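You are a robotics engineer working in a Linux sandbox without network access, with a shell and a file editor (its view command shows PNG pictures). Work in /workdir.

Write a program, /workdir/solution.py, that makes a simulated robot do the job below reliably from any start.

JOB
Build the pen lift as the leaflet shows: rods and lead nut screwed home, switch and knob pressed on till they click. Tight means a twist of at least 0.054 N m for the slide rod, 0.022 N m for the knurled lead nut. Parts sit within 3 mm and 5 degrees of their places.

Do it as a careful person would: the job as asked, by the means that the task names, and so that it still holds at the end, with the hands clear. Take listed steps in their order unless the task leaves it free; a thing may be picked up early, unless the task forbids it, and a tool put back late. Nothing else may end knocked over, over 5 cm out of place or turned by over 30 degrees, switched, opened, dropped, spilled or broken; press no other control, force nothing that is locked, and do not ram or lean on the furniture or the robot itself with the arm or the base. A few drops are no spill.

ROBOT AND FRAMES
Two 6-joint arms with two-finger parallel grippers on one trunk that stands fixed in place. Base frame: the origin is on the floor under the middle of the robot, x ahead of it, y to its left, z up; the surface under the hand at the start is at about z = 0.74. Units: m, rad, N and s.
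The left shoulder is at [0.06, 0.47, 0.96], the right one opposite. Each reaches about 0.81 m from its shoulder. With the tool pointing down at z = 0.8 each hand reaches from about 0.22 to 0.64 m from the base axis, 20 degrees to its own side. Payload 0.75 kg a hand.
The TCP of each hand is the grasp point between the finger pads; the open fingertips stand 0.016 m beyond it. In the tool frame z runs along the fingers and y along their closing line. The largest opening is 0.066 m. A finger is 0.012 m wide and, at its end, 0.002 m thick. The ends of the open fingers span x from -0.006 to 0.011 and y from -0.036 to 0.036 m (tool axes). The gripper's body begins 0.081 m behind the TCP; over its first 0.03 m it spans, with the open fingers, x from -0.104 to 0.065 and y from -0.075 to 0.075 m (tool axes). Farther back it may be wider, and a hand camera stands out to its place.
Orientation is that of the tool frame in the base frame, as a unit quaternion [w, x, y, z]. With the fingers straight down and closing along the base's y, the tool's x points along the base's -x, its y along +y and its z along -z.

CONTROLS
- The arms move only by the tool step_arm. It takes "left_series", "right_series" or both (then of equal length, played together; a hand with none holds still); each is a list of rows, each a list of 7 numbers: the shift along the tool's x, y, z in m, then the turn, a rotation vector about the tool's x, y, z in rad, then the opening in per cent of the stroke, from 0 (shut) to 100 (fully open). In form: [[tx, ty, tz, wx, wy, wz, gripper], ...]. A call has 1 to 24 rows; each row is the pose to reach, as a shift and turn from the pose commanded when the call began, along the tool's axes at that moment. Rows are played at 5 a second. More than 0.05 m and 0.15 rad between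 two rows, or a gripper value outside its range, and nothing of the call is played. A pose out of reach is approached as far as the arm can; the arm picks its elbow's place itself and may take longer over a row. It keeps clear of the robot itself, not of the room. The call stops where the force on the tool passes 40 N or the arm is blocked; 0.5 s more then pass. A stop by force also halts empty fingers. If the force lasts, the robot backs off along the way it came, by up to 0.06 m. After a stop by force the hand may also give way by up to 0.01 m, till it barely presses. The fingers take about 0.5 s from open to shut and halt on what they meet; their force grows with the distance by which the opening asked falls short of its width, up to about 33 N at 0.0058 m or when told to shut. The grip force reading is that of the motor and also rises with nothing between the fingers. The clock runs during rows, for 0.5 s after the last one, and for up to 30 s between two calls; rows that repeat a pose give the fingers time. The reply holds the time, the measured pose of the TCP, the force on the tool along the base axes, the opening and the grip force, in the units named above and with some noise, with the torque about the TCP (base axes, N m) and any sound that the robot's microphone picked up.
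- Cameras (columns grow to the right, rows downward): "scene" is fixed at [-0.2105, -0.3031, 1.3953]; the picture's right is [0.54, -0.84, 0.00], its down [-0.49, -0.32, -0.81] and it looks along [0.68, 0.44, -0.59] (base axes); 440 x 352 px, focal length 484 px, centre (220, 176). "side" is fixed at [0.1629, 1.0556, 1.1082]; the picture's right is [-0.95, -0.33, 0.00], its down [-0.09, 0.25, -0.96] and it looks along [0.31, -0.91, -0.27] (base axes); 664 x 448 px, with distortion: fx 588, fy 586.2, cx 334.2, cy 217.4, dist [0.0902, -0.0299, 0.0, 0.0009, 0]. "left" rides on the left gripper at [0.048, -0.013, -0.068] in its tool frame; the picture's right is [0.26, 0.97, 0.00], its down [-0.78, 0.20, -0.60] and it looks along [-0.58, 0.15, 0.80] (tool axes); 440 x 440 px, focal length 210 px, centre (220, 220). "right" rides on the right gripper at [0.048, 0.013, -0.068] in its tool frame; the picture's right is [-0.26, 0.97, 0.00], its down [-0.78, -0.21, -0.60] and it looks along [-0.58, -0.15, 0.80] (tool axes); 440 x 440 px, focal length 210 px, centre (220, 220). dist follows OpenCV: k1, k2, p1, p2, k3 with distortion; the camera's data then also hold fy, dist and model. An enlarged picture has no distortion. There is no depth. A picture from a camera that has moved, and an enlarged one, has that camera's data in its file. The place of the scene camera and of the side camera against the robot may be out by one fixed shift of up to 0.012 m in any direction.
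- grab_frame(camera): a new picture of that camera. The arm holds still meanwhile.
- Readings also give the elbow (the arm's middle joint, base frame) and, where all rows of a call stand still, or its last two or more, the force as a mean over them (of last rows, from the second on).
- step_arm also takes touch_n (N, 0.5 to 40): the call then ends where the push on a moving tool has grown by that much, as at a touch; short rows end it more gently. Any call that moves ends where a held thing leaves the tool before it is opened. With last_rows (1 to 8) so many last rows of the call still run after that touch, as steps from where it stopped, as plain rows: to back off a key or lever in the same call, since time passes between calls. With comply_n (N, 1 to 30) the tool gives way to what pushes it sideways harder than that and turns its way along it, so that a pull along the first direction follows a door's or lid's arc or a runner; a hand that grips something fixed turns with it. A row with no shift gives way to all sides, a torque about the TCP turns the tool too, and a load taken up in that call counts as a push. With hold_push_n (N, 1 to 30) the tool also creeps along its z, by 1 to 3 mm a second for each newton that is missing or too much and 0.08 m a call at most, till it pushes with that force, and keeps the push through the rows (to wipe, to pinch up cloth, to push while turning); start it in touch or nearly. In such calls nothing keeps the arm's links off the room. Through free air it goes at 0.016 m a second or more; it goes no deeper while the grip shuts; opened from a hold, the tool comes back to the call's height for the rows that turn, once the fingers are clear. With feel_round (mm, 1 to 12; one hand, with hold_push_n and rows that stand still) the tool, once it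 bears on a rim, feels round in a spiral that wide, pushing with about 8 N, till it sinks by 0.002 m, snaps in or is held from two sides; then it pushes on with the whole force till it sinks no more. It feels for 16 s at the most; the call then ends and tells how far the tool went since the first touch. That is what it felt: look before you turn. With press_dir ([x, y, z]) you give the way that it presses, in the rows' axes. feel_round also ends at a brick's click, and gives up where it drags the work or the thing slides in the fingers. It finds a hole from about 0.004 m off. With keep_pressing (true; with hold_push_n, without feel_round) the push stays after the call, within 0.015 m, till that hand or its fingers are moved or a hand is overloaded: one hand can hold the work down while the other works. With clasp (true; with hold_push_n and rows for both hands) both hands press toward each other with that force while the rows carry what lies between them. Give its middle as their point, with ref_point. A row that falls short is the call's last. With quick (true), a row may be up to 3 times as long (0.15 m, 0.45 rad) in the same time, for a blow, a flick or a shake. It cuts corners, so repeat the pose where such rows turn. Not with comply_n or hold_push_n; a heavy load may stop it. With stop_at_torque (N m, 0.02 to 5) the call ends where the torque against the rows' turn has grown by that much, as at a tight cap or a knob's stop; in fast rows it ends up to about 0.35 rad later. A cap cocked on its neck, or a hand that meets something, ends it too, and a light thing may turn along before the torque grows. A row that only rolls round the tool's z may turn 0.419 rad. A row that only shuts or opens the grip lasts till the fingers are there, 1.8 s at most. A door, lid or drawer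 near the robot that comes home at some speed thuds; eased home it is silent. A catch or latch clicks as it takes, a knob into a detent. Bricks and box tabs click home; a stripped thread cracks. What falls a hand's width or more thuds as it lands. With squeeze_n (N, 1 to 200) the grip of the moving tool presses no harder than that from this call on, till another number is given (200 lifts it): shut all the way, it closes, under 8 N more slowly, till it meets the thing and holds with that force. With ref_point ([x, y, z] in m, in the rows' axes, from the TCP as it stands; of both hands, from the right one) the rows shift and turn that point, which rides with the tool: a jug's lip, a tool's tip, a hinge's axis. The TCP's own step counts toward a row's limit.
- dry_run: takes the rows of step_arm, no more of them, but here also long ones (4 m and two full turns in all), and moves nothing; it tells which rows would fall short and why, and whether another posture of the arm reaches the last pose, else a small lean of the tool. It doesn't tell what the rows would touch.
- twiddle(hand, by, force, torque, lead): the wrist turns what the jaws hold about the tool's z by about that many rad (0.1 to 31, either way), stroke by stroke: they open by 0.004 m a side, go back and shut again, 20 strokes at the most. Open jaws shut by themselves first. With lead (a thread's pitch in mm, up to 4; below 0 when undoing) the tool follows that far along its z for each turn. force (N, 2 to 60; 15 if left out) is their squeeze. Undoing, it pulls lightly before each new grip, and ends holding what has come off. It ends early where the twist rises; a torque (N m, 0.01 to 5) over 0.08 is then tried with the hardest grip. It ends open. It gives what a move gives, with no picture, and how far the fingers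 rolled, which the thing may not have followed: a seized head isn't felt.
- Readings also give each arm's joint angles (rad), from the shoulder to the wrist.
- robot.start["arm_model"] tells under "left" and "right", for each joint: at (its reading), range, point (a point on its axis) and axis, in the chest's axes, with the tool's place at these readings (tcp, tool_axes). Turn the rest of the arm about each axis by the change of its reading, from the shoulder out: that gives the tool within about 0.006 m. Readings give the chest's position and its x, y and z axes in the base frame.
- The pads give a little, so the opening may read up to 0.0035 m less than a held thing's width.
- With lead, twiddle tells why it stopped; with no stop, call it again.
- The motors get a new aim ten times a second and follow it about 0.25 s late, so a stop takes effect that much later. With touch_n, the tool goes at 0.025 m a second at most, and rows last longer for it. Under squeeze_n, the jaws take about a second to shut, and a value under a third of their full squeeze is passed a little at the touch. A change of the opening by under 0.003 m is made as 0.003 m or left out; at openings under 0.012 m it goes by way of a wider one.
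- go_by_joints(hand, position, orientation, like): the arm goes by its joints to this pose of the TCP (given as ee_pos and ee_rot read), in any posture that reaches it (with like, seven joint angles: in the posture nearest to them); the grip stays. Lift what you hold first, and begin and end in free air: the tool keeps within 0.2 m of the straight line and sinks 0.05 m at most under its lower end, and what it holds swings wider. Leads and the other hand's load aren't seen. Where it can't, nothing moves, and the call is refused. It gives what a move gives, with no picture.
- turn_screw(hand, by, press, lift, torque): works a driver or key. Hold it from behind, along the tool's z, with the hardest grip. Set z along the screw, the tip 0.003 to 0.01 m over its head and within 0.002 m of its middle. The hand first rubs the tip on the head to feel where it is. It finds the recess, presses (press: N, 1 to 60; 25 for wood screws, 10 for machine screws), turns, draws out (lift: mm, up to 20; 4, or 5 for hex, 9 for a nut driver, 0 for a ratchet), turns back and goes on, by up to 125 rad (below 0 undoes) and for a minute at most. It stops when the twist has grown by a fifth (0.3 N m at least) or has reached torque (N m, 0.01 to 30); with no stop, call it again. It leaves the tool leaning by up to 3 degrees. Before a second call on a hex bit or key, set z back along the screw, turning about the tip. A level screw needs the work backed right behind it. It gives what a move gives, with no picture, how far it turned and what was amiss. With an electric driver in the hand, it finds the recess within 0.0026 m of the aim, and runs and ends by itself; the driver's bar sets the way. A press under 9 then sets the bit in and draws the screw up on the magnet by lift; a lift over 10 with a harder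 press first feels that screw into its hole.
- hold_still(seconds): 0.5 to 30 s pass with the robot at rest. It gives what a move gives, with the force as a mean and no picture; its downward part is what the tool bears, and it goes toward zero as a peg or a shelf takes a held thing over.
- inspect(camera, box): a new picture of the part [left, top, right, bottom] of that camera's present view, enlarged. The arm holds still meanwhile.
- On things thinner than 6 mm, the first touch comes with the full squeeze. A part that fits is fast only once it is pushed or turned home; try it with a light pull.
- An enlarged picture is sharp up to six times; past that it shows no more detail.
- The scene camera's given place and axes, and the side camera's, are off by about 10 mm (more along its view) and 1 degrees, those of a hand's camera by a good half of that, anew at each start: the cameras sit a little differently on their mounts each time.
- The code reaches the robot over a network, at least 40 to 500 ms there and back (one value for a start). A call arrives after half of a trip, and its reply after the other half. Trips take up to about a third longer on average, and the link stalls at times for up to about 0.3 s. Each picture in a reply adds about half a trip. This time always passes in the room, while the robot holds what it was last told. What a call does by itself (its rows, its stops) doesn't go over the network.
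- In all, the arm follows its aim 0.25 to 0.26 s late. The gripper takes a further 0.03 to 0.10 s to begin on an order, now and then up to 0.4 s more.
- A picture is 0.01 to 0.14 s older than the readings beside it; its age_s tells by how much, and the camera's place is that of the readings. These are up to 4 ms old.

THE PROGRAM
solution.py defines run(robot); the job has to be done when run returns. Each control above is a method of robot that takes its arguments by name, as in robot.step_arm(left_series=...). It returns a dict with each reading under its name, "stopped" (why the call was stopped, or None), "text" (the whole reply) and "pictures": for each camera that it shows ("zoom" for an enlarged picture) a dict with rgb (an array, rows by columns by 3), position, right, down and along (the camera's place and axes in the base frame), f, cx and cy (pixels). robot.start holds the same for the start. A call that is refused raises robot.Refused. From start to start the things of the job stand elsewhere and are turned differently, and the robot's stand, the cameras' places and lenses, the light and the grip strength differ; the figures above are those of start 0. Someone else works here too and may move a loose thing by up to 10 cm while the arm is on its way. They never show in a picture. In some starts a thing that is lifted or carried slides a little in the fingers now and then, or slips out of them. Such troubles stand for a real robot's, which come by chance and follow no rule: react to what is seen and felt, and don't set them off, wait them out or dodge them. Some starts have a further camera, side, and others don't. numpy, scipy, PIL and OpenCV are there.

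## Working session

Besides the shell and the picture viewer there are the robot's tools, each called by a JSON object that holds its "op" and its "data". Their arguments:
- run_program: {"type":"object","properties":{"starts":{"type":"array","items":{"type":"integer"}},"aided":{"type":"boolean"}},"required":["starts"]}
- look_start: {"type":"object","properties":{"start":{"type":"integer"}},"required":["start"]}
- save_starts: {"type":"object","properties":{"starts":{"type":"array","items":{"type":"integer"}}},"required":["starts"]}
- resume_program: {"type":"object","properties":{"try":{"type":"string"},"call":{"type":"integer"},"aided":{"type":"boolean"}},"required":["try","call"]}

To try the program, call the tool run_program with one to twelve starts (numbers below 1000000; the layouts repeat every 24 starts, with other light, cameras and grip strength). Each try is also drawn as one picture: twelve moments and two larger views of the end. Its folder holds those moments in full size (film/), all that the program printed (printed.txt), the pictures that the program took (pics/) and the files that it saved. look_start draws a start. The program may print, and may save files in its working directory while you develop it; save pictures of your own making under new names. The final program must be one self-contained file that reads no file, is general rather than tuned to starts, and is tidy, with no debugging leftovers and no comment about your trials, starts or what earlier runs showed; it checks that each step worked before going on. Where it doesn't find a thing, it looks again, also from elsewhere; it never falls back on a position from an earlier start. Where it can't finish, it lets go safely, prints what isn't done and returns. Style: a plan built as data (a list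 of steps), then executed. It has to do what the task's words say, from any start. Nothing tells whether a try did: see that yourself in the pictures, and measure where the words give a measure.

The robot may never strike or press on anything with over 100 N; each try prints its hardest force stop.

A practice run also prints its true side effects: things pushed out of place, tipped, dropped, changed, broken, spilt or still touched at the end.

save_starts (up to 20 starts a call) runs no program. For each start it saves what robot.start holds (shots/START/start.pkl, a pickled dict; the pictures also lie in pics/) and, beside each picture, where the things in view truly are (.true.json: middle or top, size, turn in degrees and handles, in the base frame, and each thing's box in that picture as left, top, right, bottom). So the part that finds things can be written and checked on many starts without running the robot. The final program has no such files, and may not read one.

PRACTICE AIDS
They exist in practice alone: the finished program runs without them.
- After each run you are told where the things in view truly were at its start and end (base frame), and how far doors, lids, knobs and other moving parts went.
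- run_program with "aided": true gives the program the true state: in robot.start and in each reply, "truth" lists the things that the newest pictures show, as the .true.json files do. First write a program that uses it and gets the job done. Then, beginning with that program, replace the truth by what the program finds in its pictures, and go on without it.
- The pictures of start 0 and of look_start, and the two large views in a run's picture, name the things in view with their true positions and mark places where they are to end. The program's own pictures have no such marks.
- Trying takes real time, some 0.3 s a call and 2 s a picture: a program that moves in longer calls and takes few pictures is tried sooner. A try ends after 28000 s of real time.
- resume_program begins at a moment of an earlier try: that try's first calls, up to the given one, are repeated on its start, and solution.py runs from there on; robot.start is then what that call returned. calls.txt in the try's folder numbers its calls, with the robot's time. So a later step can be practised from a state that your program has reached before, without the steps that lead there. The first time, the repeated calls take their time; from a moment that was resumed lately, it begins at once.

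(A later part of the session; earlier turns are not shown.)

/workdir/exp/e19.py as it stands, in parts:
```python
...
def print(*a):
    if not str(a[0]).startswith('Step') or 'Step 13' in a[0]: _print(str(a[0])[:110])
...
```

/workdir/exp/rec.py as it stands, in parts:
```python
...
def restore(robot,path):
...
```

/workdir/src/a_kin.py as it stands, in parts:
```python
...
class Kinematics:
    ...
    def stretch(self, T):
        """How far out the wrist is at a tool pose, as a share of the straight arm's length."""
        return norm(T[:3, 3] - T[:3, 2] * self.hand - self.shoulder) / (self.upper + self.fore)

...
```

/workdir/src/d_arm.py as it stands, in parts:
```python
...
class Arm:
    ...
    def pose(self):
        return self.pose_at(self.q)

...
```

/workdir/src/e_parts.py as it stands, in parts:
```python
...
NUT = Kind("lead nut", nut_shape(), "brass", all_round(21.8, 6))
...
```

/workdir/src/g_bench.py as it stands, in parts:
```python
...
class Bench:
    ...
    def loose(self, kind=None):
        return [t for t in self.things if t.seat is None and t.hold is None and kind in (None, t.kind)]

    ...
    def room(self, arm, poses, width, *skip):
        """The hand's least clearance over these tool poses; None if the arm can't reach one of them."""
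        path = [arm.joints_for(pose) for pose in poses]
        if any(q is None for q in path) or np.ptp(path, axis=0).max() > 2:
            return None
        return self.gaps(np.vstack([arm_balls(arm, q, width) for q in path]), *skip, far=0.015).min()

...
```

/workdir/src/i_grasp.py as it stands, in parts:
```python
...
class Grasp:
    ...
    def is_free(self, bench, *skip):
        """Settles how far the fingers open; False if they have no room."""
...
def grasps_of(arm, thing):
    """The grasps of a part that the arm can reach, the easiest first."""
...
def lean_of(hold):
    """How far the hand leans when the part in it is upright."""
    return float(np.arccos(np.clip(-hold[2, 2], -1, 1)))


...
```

```bash
cd /workdir && cat src/g_bench.py src/d_arm.py; cat tools/dev.py tools/lg.sh
```

```text
# ---------------------------------------------------------------- what stands where, and free ways between it

class Thing:
    """A part: loose on the table, in a hand (`hold`, tool frame) or fitted (`seat`, the base's frame)."""

    def __init__(self, kind, pose):
        self.kind, self.pose = kind, pose
        self.hold = self.first_hold = self.seat = self.width = None
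        self.moved = self.is_fast = False
        self.turns = self.attempts = self.troubles = 0

    @property
    def middle(self):
        return apply(self.pose, self.kind.middle)

    def distance(self, point):
        return self.kind.shape.distance(apply(inv(self.pose), point[None]))[0]

    def covers(self, other):
        above = apply(inv(self.pose), apply(other.pose, other.kind.shape.skin) + EZ * 6 * MM)
        is_higher = self.middle[2] + 0.1 * self.kind.radius > other.middle[2] + 0.1 * other.kind.radius
        return is_higher and self.kind.shape.distance(above).min() < -1.5 * MM


def balls_at(pose, balls):
    return np.c_[apply(pose, balls[:, :3]), balls[:, 3] if balls.shape[1] > 3 else np.zeros(len(balls))]


def arm_balls(arm, q, width, thin=1):
    """Balls that cover the hand and the forearm."""
    T, points, _ = arm.kin.chain(q + arm.offsets)
    forearm = np.c_[np.linspace(points[2], points[3], 7), np.full(7, 0.05)]
    return np.vstack([balls_at(T, hand_cloud(round(width / MM))[::-thin]), forearm])


class Bench:
    CELL = 5 * MM
    TRUNK = trunk_shape(), np.eye(4)

    def __init__(self):
        self.level = TABLE
        self.bare = None
        self.fixtures, self.planned, self.things = [], [], []
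        self.emptied, self.fallen, self.missed = [], [], []
        self.base = None

    def move_base(self, pose):
        self.base.pose = pose
        for thing in self.fitted():
            thing.pose = pose @ thing.seat

    def fitted(self, kind=None):
        return [t for t in self.things if t.seat is not None and kind in (None, t.kind)]

    def loose(self, kind=None):
        return [t for t in self.things if t.seat is None and t.hold is None and kind in (None, t.kind)]

    def assembly(self, steps=None):
        """The shape of the base with the parts that are on it, or with those of these steps."""
        shape = Shape()
        for part in self.fitted() if steps is None else [self.base, *steps]:
            shape.join(part.kind.shape, part.seat[:3, 3])
        return shape

    @contextmanager
    def as_planned(self):
        """Counts the finished pen lift among the obstacles for a while."""
        fixtures, self.fixtures = self.fixtures, self.fixtures[:3] + self.planned
        try:
            yield
        finally:
            self.fixtures = fixtures

    def lacks(self, kind):
        return sum(t.kind is kind for t in self.things) < max(1, sum(step.kind is kind for step in PLAN))

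    def holders(self, kind):
        places = [[x * MM, y * MM, BOARD_TOP] for x, y in HOLDERS.get(kind.name, [])]
        return apply(self.fixtures[0][1], np.reshape(places, (-1, 3)))

    def filled_holders(self, kind):
        return [place for place in self.holders(kind) if all(norm(place - other) > 0.025 for other in self.emptied)]

    def solids(self, *skip):
        return self.fixtures + [(t.kind.shape, t.pose) for t in self.things if t.hold is None and t not in skip]

    def gaps(self, balls, *skip, far=0.03, table=True):
        """How far each ball is from the nearest obstacle, up to `far`."""
        gaps = np.minimum(balls[:, 2] - balls[:, 3] - self.level if table else np.full(len(balls), far), far)
        index = np.flatnonzero(balls[:, 2] < self.level + 0.35)
        points, reach = balls[index, :3], balls[index, 3] + far
        for shape, pose in self.solids(*skip) + [self.TRUNK]:
            low, high = shape.bounds
            middle, half = apply(pose, (low + high) / 2), np.abs(pose[:3, :3]) @ (high - low) / 2
            near = np.flatnonzero(np.abs(points[:, 1] - middle[1]) < half[1] + reach)
            near = near[(np.abs(points[near] - middle) - half).max(1) < reach[near]]
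            if len(near):
                distance = shape.distance(apply(inv(pose), points[near])) - reach[near] + far
                gaps[index[near]] = np.minimum(gaps[index[near]], distance)
        return gaps

    def gap_at(self, point, *skip):
        return self.gaps(np.r_[point, 0][None], *skip, far=0.1, table=False)[0]

    def off_boards(self, points):
        """How far points lie beyond the edges of the boards; below zero over one."""
        return np.min([np.abs(apply(inv(pose), points)[..., :2]).max(-1) for _, pose in self.fixtures[:2]], 0) - 0.11

    def levels_near(self, point, radius):
        """The heights at which a part may rest here: on the mat, a board, its pegs or the base plate."""
        off = self.off_boards(point)
        on_base = self.base is not None and self.base.distance(point) < radius
        return self.level + np.array([0, BOARD_TOP, 14 * MM])[[off > -radius, off < radius, off < 0 or on_base]]

    def cells(self, points):
        """Where points fall on the map of the bare mat."""
        cells = np.round((points - table_grid(self.CELL, 0)[0, 0])[:, :2] / self.CELL)
        return tuple(np.clip(cells, 0, np.array(self.bare.shape) - 1).astype(int).T)

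    def is_ground(self, points):
        return np.all(self.bare[self.cells(points)] | (self.off_boards(points) < 0.015))

    def spots(self, *skip):
        """Level places on the mat and the boards, with the free radius round each."""
        grid, found = table_grid(self.CELL, self.level), []
        off = self.off_boards(grid)
        skins = np.vstack([apply(pose, shape.skin) for shape, pose in self.solids(*skip)])
        for free, height in ((self.bare & (off > 0), 0), (off < 0, BOARD_TOP)):
            free[self.cells(skins[skins[:, 2] > self.level + height + 2 * MM])] = False
            radius = (ndimage.distance_transform_edt(free) - 0.5) * self.CELL
            found.append(np.dstack([grid + EZ * height, radius])[::2, ::2].reshape(-1, 4))
        found = np.vstack(found)
        return found[found[:, 3] > 0.015]

    def room(self, arm, poses, width, *skip):
        """The hand's least clearance over these tool poses; None if the arm can't reach one of them."""
        path = [arm.joints_for(pose) for pose in poses]
        if any(q is None for q in path) or np.ptp(path, axis=0).max() > 2:
            return None
        return self.gaps(np.vstack([arm_balls(arm, q, width) for q in path]), *skip, far=0.015).min()

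    def route(self, arm, goal, load=None):
        """Joint readings that lead to a tool pose, over whatever stands in the way."""
        ends = arm.q, arm.joints_for(goal)
        if ends[1] is None:
            raise Trouble(f"the {arm.hand} arm can't reach there")
        best = None
        for height in (0, 0.09, 0.14, 0.19, 0.24, 0.29, 0.34):
            vias = [raised(arm, pose, self.level + height) for pose in (arm.pose, goal)]
            corners = [ends[0], *[q for q in vias if q is not None], ends[1]]
            path = np.vstack([np.linspace(a, b, 2 + int(joint_way(b - a) / 0.015))
                              for a, b in zip(corners, corners[1:])])
            balls = [arm_balls(arm, q, arm.width, 3) for q in path]
            if load:
                balls = [np.vstack([b, balls_at(arm.pose_at(q) @ load.hold, load.kind.shape.skin)])
                         for b, q in zip(balls, path)]
            gaps = self.gaps(np.vstack(balls)).reshape(len(path), -1).min(1)
            way = np.r_[0, np.cumsum([joint_way(step) for step in np.diff(path, axis=0)])]
            wanted = np.minimum(0.022, np.minimum(gaps[0] + 0.08 * way, gaps[-1] + 0.08 * (way[-1] - way)) - 2 * MM)
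            lack = max((wanted - gaps).max(), 0)
            if best is None or lack < best[0] - MM:
                best = lack, gaps.min() - min(gaps[0], gaps[-1], 6 * MM), corners
            if lack < MM:
                break
        if best[1] < -3 * MM:
            raise Trouble(f"the {arm.hand} arm has no free way")
        return [q for via in best[2][1:-1] for q in (via, via)] + [ends[1]]


def joint_way(step):
    """About how far the hand's corners travel when the joints make this step."""
    return norm(step * [0.5, 0.45, 0.35, 0.15, 0.2, 0.08])


def raised(arm, pose, z):
    """Joint readings for a tool pose lifted to a height, and drawn in as far as that takes."""
    if z < pose[2, 3] + 0.01:
        return None
    inward = unit((arm.kin.shoulder - pose[:3, 3]) * [1, 1, 0])
    tries = (arm.joints_for(shifted(pose, EZ * (z - pose[2, 3]) + inward * d), 0.975) for d in np.arange(0, 0.2, 0.01))
    return next((q for q in tries if q is not None), None)


# ---------------------------------------------------------------- one arm

class Trouble(Exception):
    """A move or a check did not go as it should; `thing` is a part whose place is now in doubt."""

    def __init__(self, what, thing=None):
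        super().__init__(what)
        self.thing = thing


class GivingUp(Exception):
    """Trying again would not help."""


def picture_pose(picture):
    return frame(picture["position"], nearest_rotation(np.array([picture[k] for k in ("right", "down", "along")]).T))


class Arm:
    """An arm with its hand camera. Poses are true ones: the joint readings plus calibrated offsets."""
    # How far a joint rests from its aim (sag) and lags behind it (slack), in rad; the shoulder's grow with its load.
    SAG = np.array([0.0, 3.0, 7.0, 0.0, 1.0, 0.0]) * 1e-3
    SLACK = np.array([2.8, 8.5, 8.5, 3.2, 4.0, 3.0]) * 1e-3
    LOAD_SAG, LOAD_SLACK = np.eye(6)[1] * 3.0e-3, np.eye(6)[1] * 1.85e-3
    STIFFNESS = np.array([180.0, 180.0, 240.0, 65.0, 65.0, 65.0])

    def __init__(self, robot, hand):
        self.robot, self.hand = robot, hand
        self.kin = Kinematics(robot.start, hand)
        self.offsets = np.zeros(6)
        self.bias = np.zeros((2, 6))
        self.opening, self.clicked, self.mat = STROKE, False, None
        self.take(robot.start)
        self.aim, self.aim_known = self.q, False
        picture = robot.start["pictures"][hand]
        self.given_mount, self.pictures = inv(self.reading) @ picture_pose(picture), 1
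        self.mount = fit_camera_mount(picture, self.given_mount, self.width)
        self.whole, self.whole_width = View(picture, self.mount), None
        self.load, self.push = None, 0.0

    def take(self, reply):
        w, x, y, z = reply[self.hand + "_ee_rot"]
        self.reply = reply
        self.clicked |= any(sound in str(reply.get("heard")) for sound in ("snap", "click"))
        self.reading = frame(reply[self.hand + "_ee_pos"], Rotation.from_quat([x, y, z, w]).as_matrix())
        self.width = reply[self.hand + "_gripper_width"]
        q = self.kin.inverse(self.reading)
        self.q = np.array(reply[self.hand + "_joint angles"])[self.kin.JOINTS] if q is None else q

    def pose_at(self, q):
        return self.kin.forward(q + self.offsets)

    @property
    def pose(self):
        return self.pose_at(self.q)

    def joints_for(self, pose, stretch=0.985):
        """Joint readings at which the tool truly has this pose, or None if the arm can't hold it well."""
        q = self.kin.inverse(pose, stretch)
        if q is None or q[4] < 0.2 or abs(q[3]) > 2.0:
            return None
        q, margin = q - self.offsets, 0.025 + min(2 * (1 - stretch), 0.05)
        return q if np.all(q > self.kin.low + margin) and np.all(q < self.kin.high - margin) else None

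    def reach(self, pose):
        q = self.joints_for(pose, 0.997)
        if q is None:
            raise Trouble(f"the {self.hand} arm can't reach there")
        return q

    def lag(self, q, direction):
        """Reading minus aim for joints that last moved in this direction (-1 to 1 each)."""
        T, points, _ = self.kin.chain(q)
        levers = (np.array([points[2], points[3], points[3] + 0.09 * T[:3, 2]]) - points[0])
        load = 9.81 * np.dot([0.75, 0.35, 0.8], levers @ heading(self.kin.side * q[0]))
        learnt = (self.bias[0] * (1 - direction) + self.bias[1] * (1 + direction)) / 2
        return self.SAG + self.LOAD_SAG * load - direction * (self.SLACK + self.LOAD_SLACK * load) + learnt

    def aim_for(self, q, direction, push):
        """The motors' aim that holds these readings while the tool presses down with `push` newtons."""
        down = push - (self.load.kind.weight if self.load else 0.0)
        return q - self.lag(q, direction) - down * self.kin.jacobian(q)[2] / self.STIFFNESS

    def restate_aim(self):
        """Tells the motors an absolute aim again; needed in free air at the start and after a stop."""
        aim = self.q - self.lag(self.q, 0)
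        T = self.kin.forward(aim)
        x, y, z, w = Rotation.from_matrix(T[:3, :3]).as_quat().tolist()
        self.take(self.robot.go_by_joints(hand=self.hand, position=T[:3, 3].tolist(), orientation=[w, x, y, z],
                                          like=np.insert(aim, 2, 0).tolist()))
        self.aim, self.aim_known = aim, True

    def play(self, aims, **options):
        """Sends the motors through these aims; between distant ones they speed up and slow down gently."""
        rows, most = [self.aim], 0.41 if options.get("quick") else 0.14
        for aim in aims:
            for count in range(1, 200):
                pace = np.minimum(np.minimum(np.arange(count) + 1, count - np.arange(count)) / 3, 1)
                if np.abs(aim - rows[-1])[:3].max() > 0.22 * pace.sum():
                    continue
                between = rows[-1] + np.outer(np.r_[0, np.cumsum(pace)] / pace.sum(), aim - rows[-1])
                poses = [self.kin.forward(q) for q in between]
                steps = [inv(a) @ b for a, b in zip(poses, poses[1:])]
                if all(norm(T[:3, 3]) < 0.042 and np.trace(T) > 2 + 2 * np.cos(most) for T in steps):
                    break
            rows += list(between[1:])
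        for first in range(1, len(rows), 24):
            back = inv(self.kin.forward(self.aim))
            steps = [back @ self.kin.forward(aim) for aim in rows[first:first + 24]]
            series = [[*T[:3, 3].tolist(), *turn_vector(T[:3, :3]).tolist(), 100 * self.opening / STROKE]
                      for T in steps]
            self.take(self.robot.step_arm(**{self.hand + "_series": series}, **options))
            self.aim = rows[first + len(steps) - 1]
            halt = self.reply["stopped"] or [why for key, why in self.reply.items() if "out of reach" in key]
            if halt:
                self.aim, self.aim_known, self.push = self.q - self.lag(self.q, 0), False, 0.0
                raise Trouble(f"the {self.hand} arm was stopped: {halt}")

    def follow(self, path, learn=True, push=0.0, **options):
        """Moves through joint readings, taking up the joints' slack first and easing into the last one."""
        path = [self.q, *path]
        last = path[-1] - path[-2]
        directions = [np.clip((b - a) / 0.0008, -1, 1) for a, b in zip(path, path[1:])]
        under_way = min(push, self.push)
        aims = [self.aim_for(self.q, 0, force) for force in np.arange(self.push - 4, under_way, -4)]
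        aims += [self.aim_for(self.q, 0.85 * directions[0], under_way)]
        aims += [self.aim_for(q, d, under_way) for q, d in zip(path[1:], directions)]
        size = max(np.abs(last).max(), 1e-6)
        aims[-1:] = [aims[-1] - last * min(share, most / size) for share, most in ((0.4, 0.03), (0.1, 0.006), (0, 0))]
        aims += [self.aim_for(path[-1], directions[-1], force)
                 for force in np.linspace(under_way, push, 1 + int(np.ceil((push - under_way) / 1.5)))[1:]]
        self.push = push
        self.play(aims, **options)
        if learn:
            miss = np.clip(self.q - path[-1], -0.008, 0.008)
            self.bias += 0.12 * miss * np.abs(directions[-1]) + 0.25 * miss * np.clip(
                [-directions[-1], directions[-1]], 0, 1)

    def line_to(self, pose, step=12 * MM):
        here = self.pose
        n = int(max(norm(pose[:3, 3] - here[:3, 3]) / step,
                    norm(turn_vector(pose[:3, :3] @ here[:3, :3].T)) / 0.12)) + 1
        return [self.reach(blend(here, pose, (i + 1) / n)) for i in range(n)]

    def glide(self, pose, learn=True, step=12 * MM, push=0.0):
        self.follow(self.line_to(pose, step), learn, push)

    def settle(self, pose, point=PADS, within=0.5 * MM, tries=6):
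        """Moves to a pose and corrects until the given point of the tool is where it belongs.

        Joints that stick jump over small corrections; then the hand backs off and comes in again.
        """
        def miss():
            return apply(pose, point) - apply(self.pose, point)

        def check(limit):
            if norm(miss() * [1, 1, 0.5]) > limit:
                self.bias = bias
                raise Trouble(f"the {self.hand} hand is held up by something")

        bias, back = self.bias.copy(), blend(pose, self.pose, 12 * MM / max(norm(miss()), 12 * MM))
        self.glide(pose)
        first = miss()
        for _ in range(tries):
            check(10 * MM)
            if norm(miss() * [1, 1, 0.5]) > within:
                skew = norm(turn_vector(pose[:3, :3] @ self.pose[:3, :3].T))
                self.glide(pose if skew > 0.015 else shifted(self.pose, miss()))
        if norm(miss()) > 2.3 * within and norm((back - pose)[:3, 3]) > 5 * MM:
            log("back off", first / MM, miss() / MM)  #D
            self.bias = bias
            self.glide(back, False)
            self.glide(shifted(pose, first), False)
            log("came in", miss() / MM)  #D
        check(4 * MM)

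    def press_until_click(self, pose, most):
        """Bears down harder and harder at a pose, up to `most` newtons, and eases off again."""
        q = self.reach(pose)
        downward = -np.clip(self.kin.jacobian(q)[2] / 0.1, -1, 1)
        try:
            while not self.clicked and self.push < most:
                forces = np.linspace(self.push, min(self.push + 3, most), 4)
                self.push = forces[-1]
                self.play([self.aim_for(q, downward, force) for force in forces])
                log("pressed", self.push, (self.pose - pose)[:3, 3] / MM, self.reply["left_ft_force"])  #D
        except Trouble:
            fail()  #D
            self.restate_aim()
        self.follow([self.q], False)

    def grip(self, opening, **options):
        self.opening = float(np.clip(opening, 0, STROKE))
        self.play([self.aim] * 3, **options)

    def look(self, point=None, radius=None):
        """A picture from the hand camera: the whole view, or enlarged round a point."""
        if point is None:
            return self.view_of(self.robot.grab_frame(camera=self.hand)["pictures"][self.hand])
        return self.look_at(point[None], radius)

    def lens(self, pose=None):
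        """The camera's whole view as it would be at a tool pose."""
        if self.whole_width != self.width:
            self.whole.pose, self.whole_width = self.mount, self.width
            self.whole.free = free_of_fingers(self.whole, self.width)
        return self.whole.seen_from((self.pose if pose is None else pose) @ self.mount)

    def look_at(self, points, margin):
        lens = self.lens()
        uv = np.vstack([lens.project(points + side * margin * unit(np.cross(points - lens.pose[:3, 3], axis)))
                        for axis in lens.pose[:3, :2].T for side in (-1, 1)])
        uv = np.clip(uv, 0, lens.size)
        return self.look_in((uv.min(0) + uv.max(0)) / 2, np.ptp(uv, axis=0).max())

    def look_in(self, centre, side):
        full = self.whole.size.min()
        side = int(np.clip(side, full / 6 + 1, full - 2))
        left, top = np.clip(np.asarray(centre) - side / 2, 0, full - side).astype(int).tolist()
        return self.view_of(self.robot.inspect(camera=self.hand,
                                               box=[left, top, left + side, top + side])["pictures"]["zoom"])

    def view_of(self, picture):
        given = picture_pose(picture)
        self.pictures += 1
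        self.given_mount = blend(self.given_mount, inv(self.reading) @ given, 1 / self.pictures)
        q = self.kin.inverse(given @ inv(self.given_mount))
        self.q = self.q if q is None else q
        view = View(picture, self.mount)
        view.free = free_of_fingers(view, self.width)
        view.arm, view.q, view.pose = self, self.q, self.pose @ self.mount
        return view
import sys,pickle,glob,json,os
sys.path.insert(0,'/workdir/tools')
for _f in sorted(glob.glob('/workdir/src/*.py')): exec(compile(open(_f).read(),_f,'exec'))
from mont import mont
exec(open("/workdir/exp/rec.py").read())
np.set_printoptions(precision=2,suppress=True,linewidth=200)
def campose(p):
    U,_,V=np.linalg.svd(np.array([p['right'],p['down'],p['along']]).T); return frame(p['position'],U@V)
def pic(r): return list(r['pictures'].values())[0]
def draw(view,items,s=2,screens=()):
    im=cv2.resize(view.rgb[:,:,::-1],None,fx=s,fy=s,interpolation=cv2.INTER_CUBIC)
    cols=[(255,0,255),(0,255,255),(255,255,0),(0,255,0)]
    for k,(sh,T) in enumerate(items):
        _,_,uv,_=visible_edges(view,sh,T,screens)
        for u in uv: cv2.circle(im,tuple((((u+.5)*s-.5)*16).astype(int).tolist()),10 if s<2 else 16,cols[k%4],-1,cv2.LINE_AA,4)
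    return im
def ortho(view,T,x0,x1,y0,y1,z,res):
    X,Y=np.meshgrid(np.arange(x0,x1,res),np.arange(y1,y0,-res))
    uv=view.project(apply(T,np.stack([X,Y,0*X+z],-1)*MM)).astype(np.float32)
    im=cv2.remap(view.rgb[:,:,::-1].copy(),uv,None,cv2.INTER_CUBIC)
    g=10 if res>0.1 else 2
    if res>0.4: g=20
    for x in range(int(np.ceil(x0/g))*g,x1,g):
        for y in range(int(np.ceil(y0/g))*g,y1,g):
            cv2.circle(im,(int((x-x0)/res),int((y1-y)/res)),2 if x%(5*g)==0 and y%(5*g)==0 else 1,(0,0,255) if x==0 or y==0 else (255,255,0),-1)
    return im
def calls(run):
    f=open(glob.glob(f'/workdir/runs/{run}*/calls.pkl')[0] if not os.path.exists(f'/workdir/runs/{run}/calls.pkl') else f'/workdir/runs/{run}/calls.pkl','rb'); L=[]
    while True:
        try: L.append(pickle.load(f))
        except Exception: return L
def unjpg(p):
    return dict(p,rgb=cv2.imdecode(p['rgb'],1)[:,:,::-1]) if np.ndim(p['rgb'])<3 else p
def readpose(r,h):
    q=r[h+'_ee_rot']; return frame(r[h+'_ee_pos'],Rotation.from_quat([*q[1:],q[0]]).as_matrix())
from plot import plot,grid
NOM=dict(left=np.array([13,1,6,-47,-11,-5])*1e-3,right=np.array([-6,1.4,4.5,22,-3,15])*1e-3)
class Fake:
    def __init__(s,st): s.start=st
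def replay(run,nominal=False,upto=None):
    """arms and hand views (with .index, .tag) of a recorded run"""
    L=calls(run)[:upto]; A={h:Arm(Fake(L[0][3]),h) for h in ('left','right')}; V=[]
    if nominal:
        for h in A: A[h].offsets=NOM[h].copy()
    for i,(n,t,kw,r) in enumerate(L):
        if n in('grab_frame','inspect'):
            if kw['camera'] in A: v=A[kw['camera']].view_of(unjpg(pic(r))); v.index,v.tag=i,t; V.append(v)
        else:
            for a in A.values(): a.take(r)
    return A,V,L
from lay import truth
def surveyed(s):
    C=pickle.load(open('/workdir/view/cal.pkl','rb'))[s]; A,V,L=replay(f'013_start{s}' if s<12 else f'015_start{s}')
    for a,o,m in zip(A.values(),C[0],C[2]): a.offsets,a.mount=o,m
    for v in V: v.pose=v.arm.pose_at(v.q)@v.arm.mount
    return A,V,C[1]
def tinted(s):
    A,V,P=surveyed(s)
    for a in A.values(): a.mat=mat_hue([v for v in V if v.arm is a])
    return A,[tint(v) for v in V],P
def replay_from(run,state):
    """views of a resumed run by call number, with the builder of a saved state"""
    B=restore(Fake(None),f'/workdir/runs/{state}.pkl'); A={a.hand:a for a in B.arms}; V={}
    for i,(n,t,kw,r) in enumerate(calls(run)):
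        if n in('grab_frame','inspect'):
            if kw['camera'] in A: V[i]=A[kw['camera']].view_of(unjpg(pic(r))); V[i].width=A[kw['camera']].width
        elif 'left_ee_pos' in r:
            for a in A.values(): a.take(r)
    return B,V
exec(open("/workdir/exp/aid.py").read())
def benched(s):
    A,V,P=tinted(s); b=Bench(); b.level=P[0][2,3]
    b.fixtures=[(holder_board_shape(),P[0]),(peg_board_shape(),P[1]),(leaflet_shape(),pickle.load(open('/workdir/view/leaflet.pkl','rb'))[s])]
    b.bare=votes(V[::2],[patches(v,'mat') for v in V[::2]],table_grid(.005,b.level))>.6
    return A,V,b
def found(s,b):
    b.things=[Thing(KINDS[n],T) for n,T in pickle.load(open(f'/workdir/view/found{s}.pkl','rb'))]; b.base=b.things[0]; return b.things
#!/bin/bash
# lg.sh RUN lo hi [grep]
awk -v a=$2 -v b=$3 '$1>=a && $1<=b' /workdir/runs/$1*/log.txt | sed 's/  */ /g; s/\[ /[/g; s/ \]/]/g; s/Traceback (most recent call last)://; s/| line [0-9]*, in//g; s/<run_path>.//; s/ [0-9]*s / /; s/-0\.\([] ]\)/0\1/g; s/\([0-9]\)\.\([] ]\)/\1\2/g' | grep -E "${4:-.}" | cut -c1-${W:-190}
```

```bash
cd /workdir && grep -n "SAVED 8" -A40 runs/041_start199/log.txt | cut -c1-220 | head -70; ls runs/041_start199
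```

```text
178:514 1116s SAVED 8 at call 514 cpu 162 mem 324
179-514 1116s == pick lead nut right cost 1.06 lean 30.00 tilt 0.00
180-518 1129s hover lead nut sup 0.01 n 177 [0.4 1.5 0. ] [0. 0. 0.]
181-518 1129s Traceback (most recent call last): | line 2430, in attempt | line 2513, in fit_part | line 2200, in pick | <run_path>.Trouble: the lead nut is not where it was
182-537 1159s found lead nut 1.11;
183-547 1189s found lead nut 1.16;
184-547 1189s drag out lead nut None
185-547 1189s Traceback (most recent call last): | line 2430, in attempt | line 2513, in fit_part | line 2372, in choose | <run_path>.Trouble: there was no room to take the lead nut
186-554 1199s found lead nut 1.17;
187-562 1224s found lead nut 1.16;
188-562 1224s drag out lead nut None
189-562 1224s Traceback (most recent call last): | line 2430, in attempt | line 2513, in fit_part | line 2372, in choose | <run_path>.Trouble: there was no room to take the lead nut
190-569 1234s found lead nut 1.15;
191-577 1259s found lead nut 1.16;
192-577 1259s drag out lead nut None
193-577 1259s Traceback (most recent call last): | line 2430, in attempt | line 2513, in fit_part | line 2372, in choose | <run_path>.Trouble: there was no room to take the lead nut
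194-584 1270s found lead nut 1.15;
195-592 1295s found lead nut 1.16;
196-592 1295s drag out lead nut None
197-592 1295s Traceback (most recent call last): | line 2430, in attempt | line 2513, in fit_part | line 2372, in choose | <run_path>.Trouble: there was no room to take the lead nut
198-599 1305s found lead nut 1.16;
199-607 1330s found lead nut 1.16;
200-607 1330s drag out lead nut None
201-607 1330s Traceback (most recent call last): | line 2430, in attempt | line 2513, in fit_part | line 2372, in choose | <run_path>.Trouble: there was no room to take the lead nut
202-614 1341s found lead nut 1.14;
203-622 1366s found lead nut 1.16;
204-622 1366s drag out lead nut None
205-622 1366s Traceback (most recent call last): | line 2430, in attempt | line 2513, in fit_part | line 2372, in choose | <run_path>.Trouble: there was no room to take the lead nut
206-629 1377s found lead nut 1.15;
207-637 1401s found lead nut 1.15;
208-637 1401s drag out lead nut None
209-637 1401s Traceback (most recent call last): | line 2430, in attempt | line 2513, in fit_part | line 2372, in choose | <run_path>.Trouble: there was no room to take the lead nut
210-644 1412s found lead nut 1.15;
211-652 1437s found lead nut 1.16;
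212-652 1437s drag out lead nut None
213-652 1437s Traceback (most recent call last): | line 2430, in attempt | line 2513, in fit_part | line 2372, in choose | <run_path>.Trouble: there was no room to take the lead nut
214-659 1448s found lead nut 1.15;
215-667 1473s found lead nut 1.16;
216-667 1473s drag out lead nut None
217-667 1473s Traceback (most recent call last): | line 2430, in attempt | line 2513, in fit_part | line 2372, in choose | <run_path>.Trouble: there was no room to take the lead nut
218-674 1485s found lead nut 1.17;
calls.pkl
calls.txt
dbg
film
film.png
fits.pkl
log.txt
pics
printed.txt
solution.py
state_0.pkl
state_1.pkl
state_2.pkl
state_3.pkl
state_4.pkl
state_5.pkl
state_6.pkl
state_7.pkl
state_8.pkl
state_s.pkl
```

```bash
cd /workdir && cat src/e_parts.py | sed -n 1,160p; cat src/c_hand.py | sed -n 1,45p
```

```text
# ---------------------------------------------------------------- the things of the job (sizes in mm)

BOARD_TOP = 9 * MM
ROD_X, ROD_Y = 52.0, 10.0
SEAT_X, PEN_Y = 26.3, -42.0
HOLDERS = {"slide rod": [(70.5, 76), (5, 76)], "pen": [(72, 12)]}


def board_shape():
    return Shape(6.0).block(-109.8, 109.8, -109.8, 109.8, 0, 9, corner=2)


def holder_board_shape():
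    shape = board_shape()
    for at in HOLDERS["slide rod"]:
        shape.drum(11.35, 9, 44.4, at).ring(7, 44.4, at)
    for at in HOLDERS["pen"]:
        shape.drum(12, 9, 51.5, at).ring(7.6, 51.5, at)
    return shape.drum(4.5, 9, 17, (-75, 8)).drum(4.5, 9, 17, (-15, 8))


def peg_board_shape():
    shape = board_shape().solid(-75, -67, -82, -42, 9, 15.5).solid(-5, 3, -82, -42, 9, 15.5)
    for x, y, top in ((-78, 77, 16), (-20, 77, 16), (36, 77, 13), (-78, 20, 13), (-20, 20, 13), (36, 20, 14),
                      (76, -62, 13)):
        shape.drum(4.7, 9, top, (x, y), rims=())
    return shape


def leaflet_shape():
    return Shape(8.0).oblong(-210, 210, 0, 300, 0).solid(-212, 212, -2, 302, -60, 0)


def trunk_shape():
    return Shape(100.0).solid(-200, 195, -650, 650, 0, 842).drum(122, 0, 915, (60, 470)).drum(122, 0, 915, (60, -470))


def base_shape():
    shape = Shape(3.0).oblong(-84.7, 84.7, -54.7, 54.7, 13.8, 2).oblong(-85, 85, -55, 55, 0, 2)
    shape.solid(-84.8, 84.8, -54.8, 54.8, 0, 13.8)
    for x in (-ROD_X, ROD_X):
        shape.drum(10.6, 13.8, 30, (x, ROD_Y)).ring(4.7, 30, (x, ROD_Y))
    shape.block(-25.6, 25.6, ROD_Y - 25.6, ROD_Y + 25.6, 13.8, 21.4, 1)
    return shape.oblong(-21.5, 21.5, ROD_Y - 21.5, ROD_Y + 21.5, 21.4, 1)


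def motor_shape():
    shape = Shape().oblong(-21, 21, -21, 21, 0, 4).oblong(-21, 21, -21, 21, 38, 4)
    shape.solid(-21, 21, -17, 17, 0, 38).solid(-17, 17, -21, 21, 0, 38)
    for x, y in ((1, 1), (1, -1), (-1, 1), (-1, -1)):
        shape.line([21 * x, 17 * y, 38], [17 * x, 21 * y, 38]).ring(1.6, 38, (15.6 * x, 15.6 * y), 8)
        shape.line([21 * x, 17 * y, 0], [21 * x, 17 * y, 38]).line([17 * x, 21 * y, 0], [17 * x, 21 * y, 38])
    return shape.drum(11, 38, 40, rims=(1,)).drum(4, 40, 104, rims=(1,)).drum(3, 104, 153.3, rims=(1,)).ring(2.2, 154)


def rod_shape():
    shape = Shape().drum(3, 0, 8, rims=(0,)).drum(4.97, 8, 112)
    return shape.drum(3.4, 112, 121.3, rims=(1,)).ring(1.9, 123)


def pen_shape():
    shape = Shape().drum(1, 0, 12, rims=()).drum(5.5, 12, 62, rims=(0,))
    return shape.drum(7.9, 62, 68).drum(5.5, 68, 106.6, rims=(1,)).ring(4.1, 108)


def carriage_shape():
    shape = Shape(2.5).block(-70, 70, -15, 15, 0, 16, 2).solid(-11.9, 11.9, -55.9, -14, 0, 16.2)
    for z in (0, 16.2):
        shape.line([-10, -55.9, z], [10, -55.9, z])
        for x in (-11.9, 11.9):
            shape.line([x, -54, z], [x, -16, z])
    for z, r in ((0, 5.5), (16, 9.85)):
        shape.ring(r, z, (-ROD_X, 0), 40).ring(r, z, (ROD_X, 0), 40).ring(4.7, z).ring(5.8, 1.01 * z, (0, PEN_Y))
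    shape.solid(SEAT_X - 7.5, SEAT_X + 7.5, -12.2, 12.2, 16, 19.1)
    return shape.oblong(SEAT_X - 7.7, SEAT_X + 7.7, -12.4, 12.4, 19.3)


def bridge_shape():
    shape = Shape(2.5).block(-65, 65, -13.9, 13.9, 0, 12, 2).ring(9.9, 12, least=60).ring(4, 0)
    for z in (0, 12):
        shape.ring(3.8, z, (-ROD_X, 0)).ring(3.8, z, (ROD_X, 0))
    return shape


def switch_shape():
    shape = Shape(1.2).block(-6, 6, -9.9, 9.9, 0, 14.9, 0.5).drum(2.2, 14.9, 18.4)
    for x, y in ((1, 1), (1, -1), (-1, 1), (-1, -1)):
        shape.line([6 * x, 9.9 * y, 0], [6 * x, 9.9 * y, 14.9])
    return shape


def tube(r, height, bore, *rings, rims=(0, 1)):
    """A tube with further rings, each given by its radius and its distance from either end."""
    shape = Shape(1.2, bore).drum(r, 0, height, rims=rims)
    for ring, z in rings:
        shape.ring(ring, z).ring(ring, height - z)
    return shape


def nut_shape():
    shape = Shape(1.2, 4.1).drum(10.9, 0, 11).drum(6.5, 11, 16, rims=(0,))
    return shape.ring(6.25, 16).ring(4.5, 16).ring(4.5, 0)


def knob_shape():
    shape = Shape(1.2).drum(13.75, 0, 12).drum(13, 12, 14.8, rims=(1,))
    return shape.drum(11.8, 14.8, 16, rims=(1,)).ring(3.6, 0)


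class Kind:
    """A kind of part. It looks the same `folds` times a turn (0: round), and also upside down if it `flips`.

    Its `colours` are those of the faces that look up; a bearing's ends have a `seal` of another colour.
    Each pinch is the point between the fingertips, the heading of the closing line, the width there and a cost.
    """

    def __init__(self, name, shape, colours, pinches, folds=0, flips=False, weight=0.2, middle=None, seal=None):
        self.name, self.shape, self.folds, self.flips, self.weight = name, shape, folds, flips, weight
        self.colours, self.seal = colours.split(), seal
        self.pinches = [(np.array(point) * MM, heading(a), width * MM, cost) for point, a, width, cost in pinches]
        self.middle = shape.bounds.mean(0) if middle is None else np.array(middle) * MM
        self.radius = norm(np.ptp(shape.bounds, axis=0)) / 2
        self.span = np.abs(shape.bounds - self.middle).min(0).max()
        self.height = float(shape.bounds[1, 2])


def all_round(width, *heights):
    """Pinches from every side; those at the first height are preferred."""
    return [((0, 0, z), a, width, 3 * (z != heights[0])) for z in heights for a in np.arange(12) * np.pi / 12]


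def crosswise(point, x_width, y_width):
    return [(point, 0, x_width, 0), (point, np.pi / 2, y_width, 0)]


def along_bar(width, z, places):
    return [((x, 0, z), np.pi / 2, width, max(abs(x) - 25, 0) / 10) for x in places]


BASE = Kind("base", base_shape(), "grey dark", crosswise((0, ROD_Y, 16), 51.2, 51.2), folds=1, weight=2.0)
MOTOR = Kind("motor", motor_shape(), "grey dark", all_round(8, 82) + crosswise((0, 0, 22), 42, 42), folds=1,
             weight=2.0, middle=(0, 0, 19))
ROD = Kind("slide rod", rod_shape(), "grey dark", all_round(10, 94, 106, 72, 42, 16))
SLEEVE = Kind("stop sleeve", tube(9, 34, 5.3, (5.9, 0)), "grey", all_round(18, 20), flips=True)
CARRIAGE = Kind("carriage", carriage_shape(), "orange", along_bar(30, 6, (-22, 22)), folds=1, middle=(0, -7, 8))
BUSH = Kind("linear bearing", tube(9.5, 29, 0, (9.2, 0), (7.95, 0), (9.5, 3.8), rims=()), "grey",
            all_round(19, 18), flips=True, seal="dark")
NUT = Kind("lead nut", nut_shape(), "brass", all_round(21.8, 6))
SWITCH = Kind("switch", switch_shape(), "blue red", crosswise((0, 0, 7), 12, 19.8)[::-1], folds=2)
BUMPER = Kind("bumper", tube(11, 10, 5.3, (6.5, 0), (5.3, 1.2)), "dark", all_round(22, 4), flips=True)
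BRIDGE = Kind("bridge", bridge_shape(), "orange", along_bar(27.8, 4, (0, -15, 15, -35, 35)), folds=2)
BEARING = Kind("red bearing", tube(9.5, 8, 3.2, (8.03, 0), (5.32, 0), (3.85, 0)), "grey", all_round(19, 3),
               flips=True, seal="red")
KNOB = Kind("knob", knob_shape(), "dark", all_round(27.5, 5))
PEN = Kind("pen", pen_shape(), "green", all_round(11, 90, 101, 77, 48, 20))
WEIGHT = Kind("weight", tube(12.5, 15, 5.8, (6.5, 0)), "orange", all_round(25, 5), flips=True)


# ---------------------------------------------------------------- the gripper's shape

STROKE = 66 * MM
PADS = np.array([3.3, 0.0, 15.3]) * MM
# Sections of a finger in mm: z, least and greatest x, inner and outer y beyond half the opening.
FINGER = np.array([[15.3, -1.6, 8.3, 0.0, 2.0], [-20, -14.3, 15.4, 3.5, 15.5], [-38, -21, 23, 5.3, 23],
                   [-49, -25, 29, 6.7, 25], [-64, -24, 27, 8, 25], [-81, -18, 21, 8, 26]])


def finger_corners(width, side, sections=FINGER):
    corners = [[[x, side * (y + width / 2 / MM), z] for x, y in ((x0, y0), (x1, y0), (x1, y1), (x0, y1))]
               for z, x0, x1, y0, y1 in sections]
    return np.array(corners) * MM


@lru_cache
def hand_cloud(width_mm):
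    """Balls (x, y, z, radius) that cover the hand, with a margin that grows away from the fingertips."""
    points = []
    for z in (15.3, 11, 6, 0, -7, -14, -22, -30, -39, -49, -60, -71):
        x0, x1, y0, y1 = (np.interp(-z, -FINGER[:, 0], column) for column in FINGER.T[1:])
        ring = box_skin([x0, y0 + width_mm / 2], [x1, y1 + width_mm / 2], 4 + (15.3 - z) / 12)
        points += [np.c_[ring * [1, side], np.full(len(ring), z)] for side in (-1, 1)]
    for low, high in (([-22, -75, -110], [25, 75, -77]), ([-84, -22, -110], [66, 22, -82]),
                      ([-106, -22, -135], [-50, 22, -96]), ([44, -25, -92], [68, 25, -68])):
        points.append(box_skin(low, high, 13))
    points = np.vstack(points)
    margin = 0.05 * np.linalg.norm(points - [3.3, 0, 15.3], axis=1) * np.clip((15.3 - points[:, 2]) / 60, 0, 1)
    return np.vstack([np.c_[points, margin], [[0, 0, z, 52] for z in (-130, -165, -200)]]) * MM


def finger_outline(width):
    """The edges of the fingers that the hand's own camera sees against the room."""
    shape = Shape(1.0)
    for side in (-1, 1):
        y = width / 2 / MM - 0.07
        inner, outer = np.array([-1.59, side * y, 15.34]), np.array([8.25, side * (y + 2.03), 15.34])
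        shape.line(inner, [8.25, side * y, 15.34])
        shape.line(inner, inner + 55 * np.array([-0.359, side * 0.101, -1]))
        shape.line(outer, outer + 36 * np.array([0.199, side * 0.443, -1]))
    return shape
```

```bash
cd /workdir && sed -n 75,149p src/a_kin.py; cat > /tmp/t1.py <<'E'
exec(open('/workdir/tools/dev.py').read())
class F(Fake): Refused=KeyError
B=restore(F(None),'/workdir/runs/041_start199/state_8.pkl'); b=B.bench
t=b.loose(NUT)[0]; print(t.pose); t.pose[:2,3]=[0.688,-0.103]
for a in B.arms:
    print(a.hand,a.kin.shoulder,a.kin.upper,a.kin.fore,a.kin.hand,a.kin.low,a.kin.high)
    G=grasps_of(a,t); print(len(G))
    for g in G[:10]: print(g.cost,np.degrees(lean_of(g.hold)),a.kin.stretch(g.pose),a.kin.stretch(g.hover),g.is_free(b),b.room(a,[g.pose],g.width+0.01),b.room(a,[g.hover],g.width+0.01))
print(b.level,[p[:3,3] for s,p in b.fixtures])
E
python3 /tmp/t1.py
```

```text
def blend(A, B, s):
    R = turn(s * turn_vector(B[:3, :3] @ A[:3, :3].T)) @ A[:3, :3]
    return frame(A[:3, 3] + s * (B[:3, 3] - A[:3, 3]), R)


def heading(a):
    return np.array([np.cos(a), np.sin(a), 0.0])


def tool_axes(azimuth, pitch=0.0):
    """Fingers down and the camera on the side `azimuth`; pitch > 0 lifts the camera over the fingers."""
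    return turn(EZ * azimuth) @ np.diag([1.0, -1.0, -1.0]) @ turn(EY * pitch)


# ---------------------------------------------------------------- arm kinematics

class Kinematics:
    """A six-joint arm with a spherical wrist, measured from the robot's own arm model."""
    JOINTS = [0, 1, 3, 4, 5, 6]

    def __init__(self, start, hand):
        model = start["arm_model"][hand]
        at = np.array(model["at"])[self.JOINTS]
        points = np.array(model["point"])[self.JOINTS]
        axes = np.array(model["axis"])[self.JOINTS]
        self.low, self.high = np.array(model["range"])[self.JOINTS].T
        self.side = float(np.sign(axes[0, 2]))
        self.shoulder = points[1] + np.round(start["chest position"], 3)
        upper = points[2] - points[1]
        self.upper = norm(upper)
        self.fore = round(norm(points[4] - points[2]), 3)
        self.hand = norm(np.array(model["tcp"]) - points[4])
        self.crank = np.arctan2(upper @ heading(self.side * at[0]), upper[2]) - at[1]

    def chain(self, q):
        """The tool's pose, and a point on each joint's axis with that axis."""
        s = self.side
        R1 = turn(EZ * s * q[0])
        R3 = R1 @ turn(EY * (q[1] + q[2]))
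        R4 = R3 @ turn(EZ * s * q[3])
        R5 = R4 @ turn(EY * q[4])
        elbow = self.shoulder + R1 @ turn(EY * (q[1] + self.crank))[:, 2] * self.upper
        wrist = elbow + R3[:, 2] * self.fore
        T = frame(wrist + R5[:, 2] * self.hand, R5 @ turn(EZ * s * q[5]))
        points = np.array([self.shoulder, self.shoulder, elbow, wrist, wrist, wrist])
        axes = np.array([s * EZ, R1[:, 1], R1[:, 1], s * R3[:, 2], R4[:, 1], s * R5[:, 2]])
        return T, points, axes

    def forward(self, q):
        return self.chain(q)[0]

    def jacobian(self, q):
        T, points, axes = self.chain(q)
        return np.vstack([np.cross(axes, T[:3, 3] - points).T, axes.T])

    def stretch(self, T):
        """How far out the wrist is at a tool pose, as a share of the straight arm's length."""
        return norm(T[:3, 3] - T[:3, 2] * self.hand - self.shoulder) / (self.upper + self.fore)

    def inverse(self, T, stretch=1.0):
        """Joint angles for a tool pose (elbow up, wrist not flipped), or None."""
        d = T[:3, 3] - T[:3, 2] * self.hand - self.shoulder
        reach = norm(d)
        if not 0.16 < reach < stretch * (self.upper + self.fore):
            return None
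        yaw = np.arctan2(d[1], d[0])
        bend = np.arccos((reach ** 2 - self.upper ** 2 - self.fore ** 2) / (2 * self.upper * self.fore))
        lean = (np.arctan2(np.hypot(d[0], d[1]), d[2])
                - np.arctan2(self.fore * np.sin(bend), self.upper + self.fore * np.cos(bend)))
        W = (turn(EZ * yaw) @ turn(EY * (lean + bend))).T @ T[:3, :3]
        return np.array([self.side * yaw, lean - self.crank, bend + self.crank,
                         self.side * np.arctan2(W[1, 2], W[0, 2]), np.arccos(np.clip(W[2, 2], -1, 1)),
                         self.side * np.arctan2(W[2, 1], -W[2, 0])])
[[-0.27  0.96 -0.    0.62]
 [-0.96 -0.27 -0.   -0.12]
 [ 0.   -0.    1.    0.74]
 [ 0.    0.    0.    1.  ]]
left [0.06 0.47 0.96] 0.3058682886472542 0.3 0.19971642396157613 [-3.05 -1.82  0.03 -3.05 -1.83 -3.05] [3.05 1.22 3.11 3.05 2.2  3.05]
0
right [ 0.06 -0.47  0.96] 0.3058494564324089 0.3 0.19981701629240686 [-3.05 -1.82  0.03 -3.05 -1.83 -3.05] [3.05 1.22 3.11 3.05 2.2  3.05]
0
0.740615491892203 [array([0.43, 0.41, 0.74]), array([ 0.45, -0.07,  0.74]), array([0.65, 0.2 , 0.75])]
```

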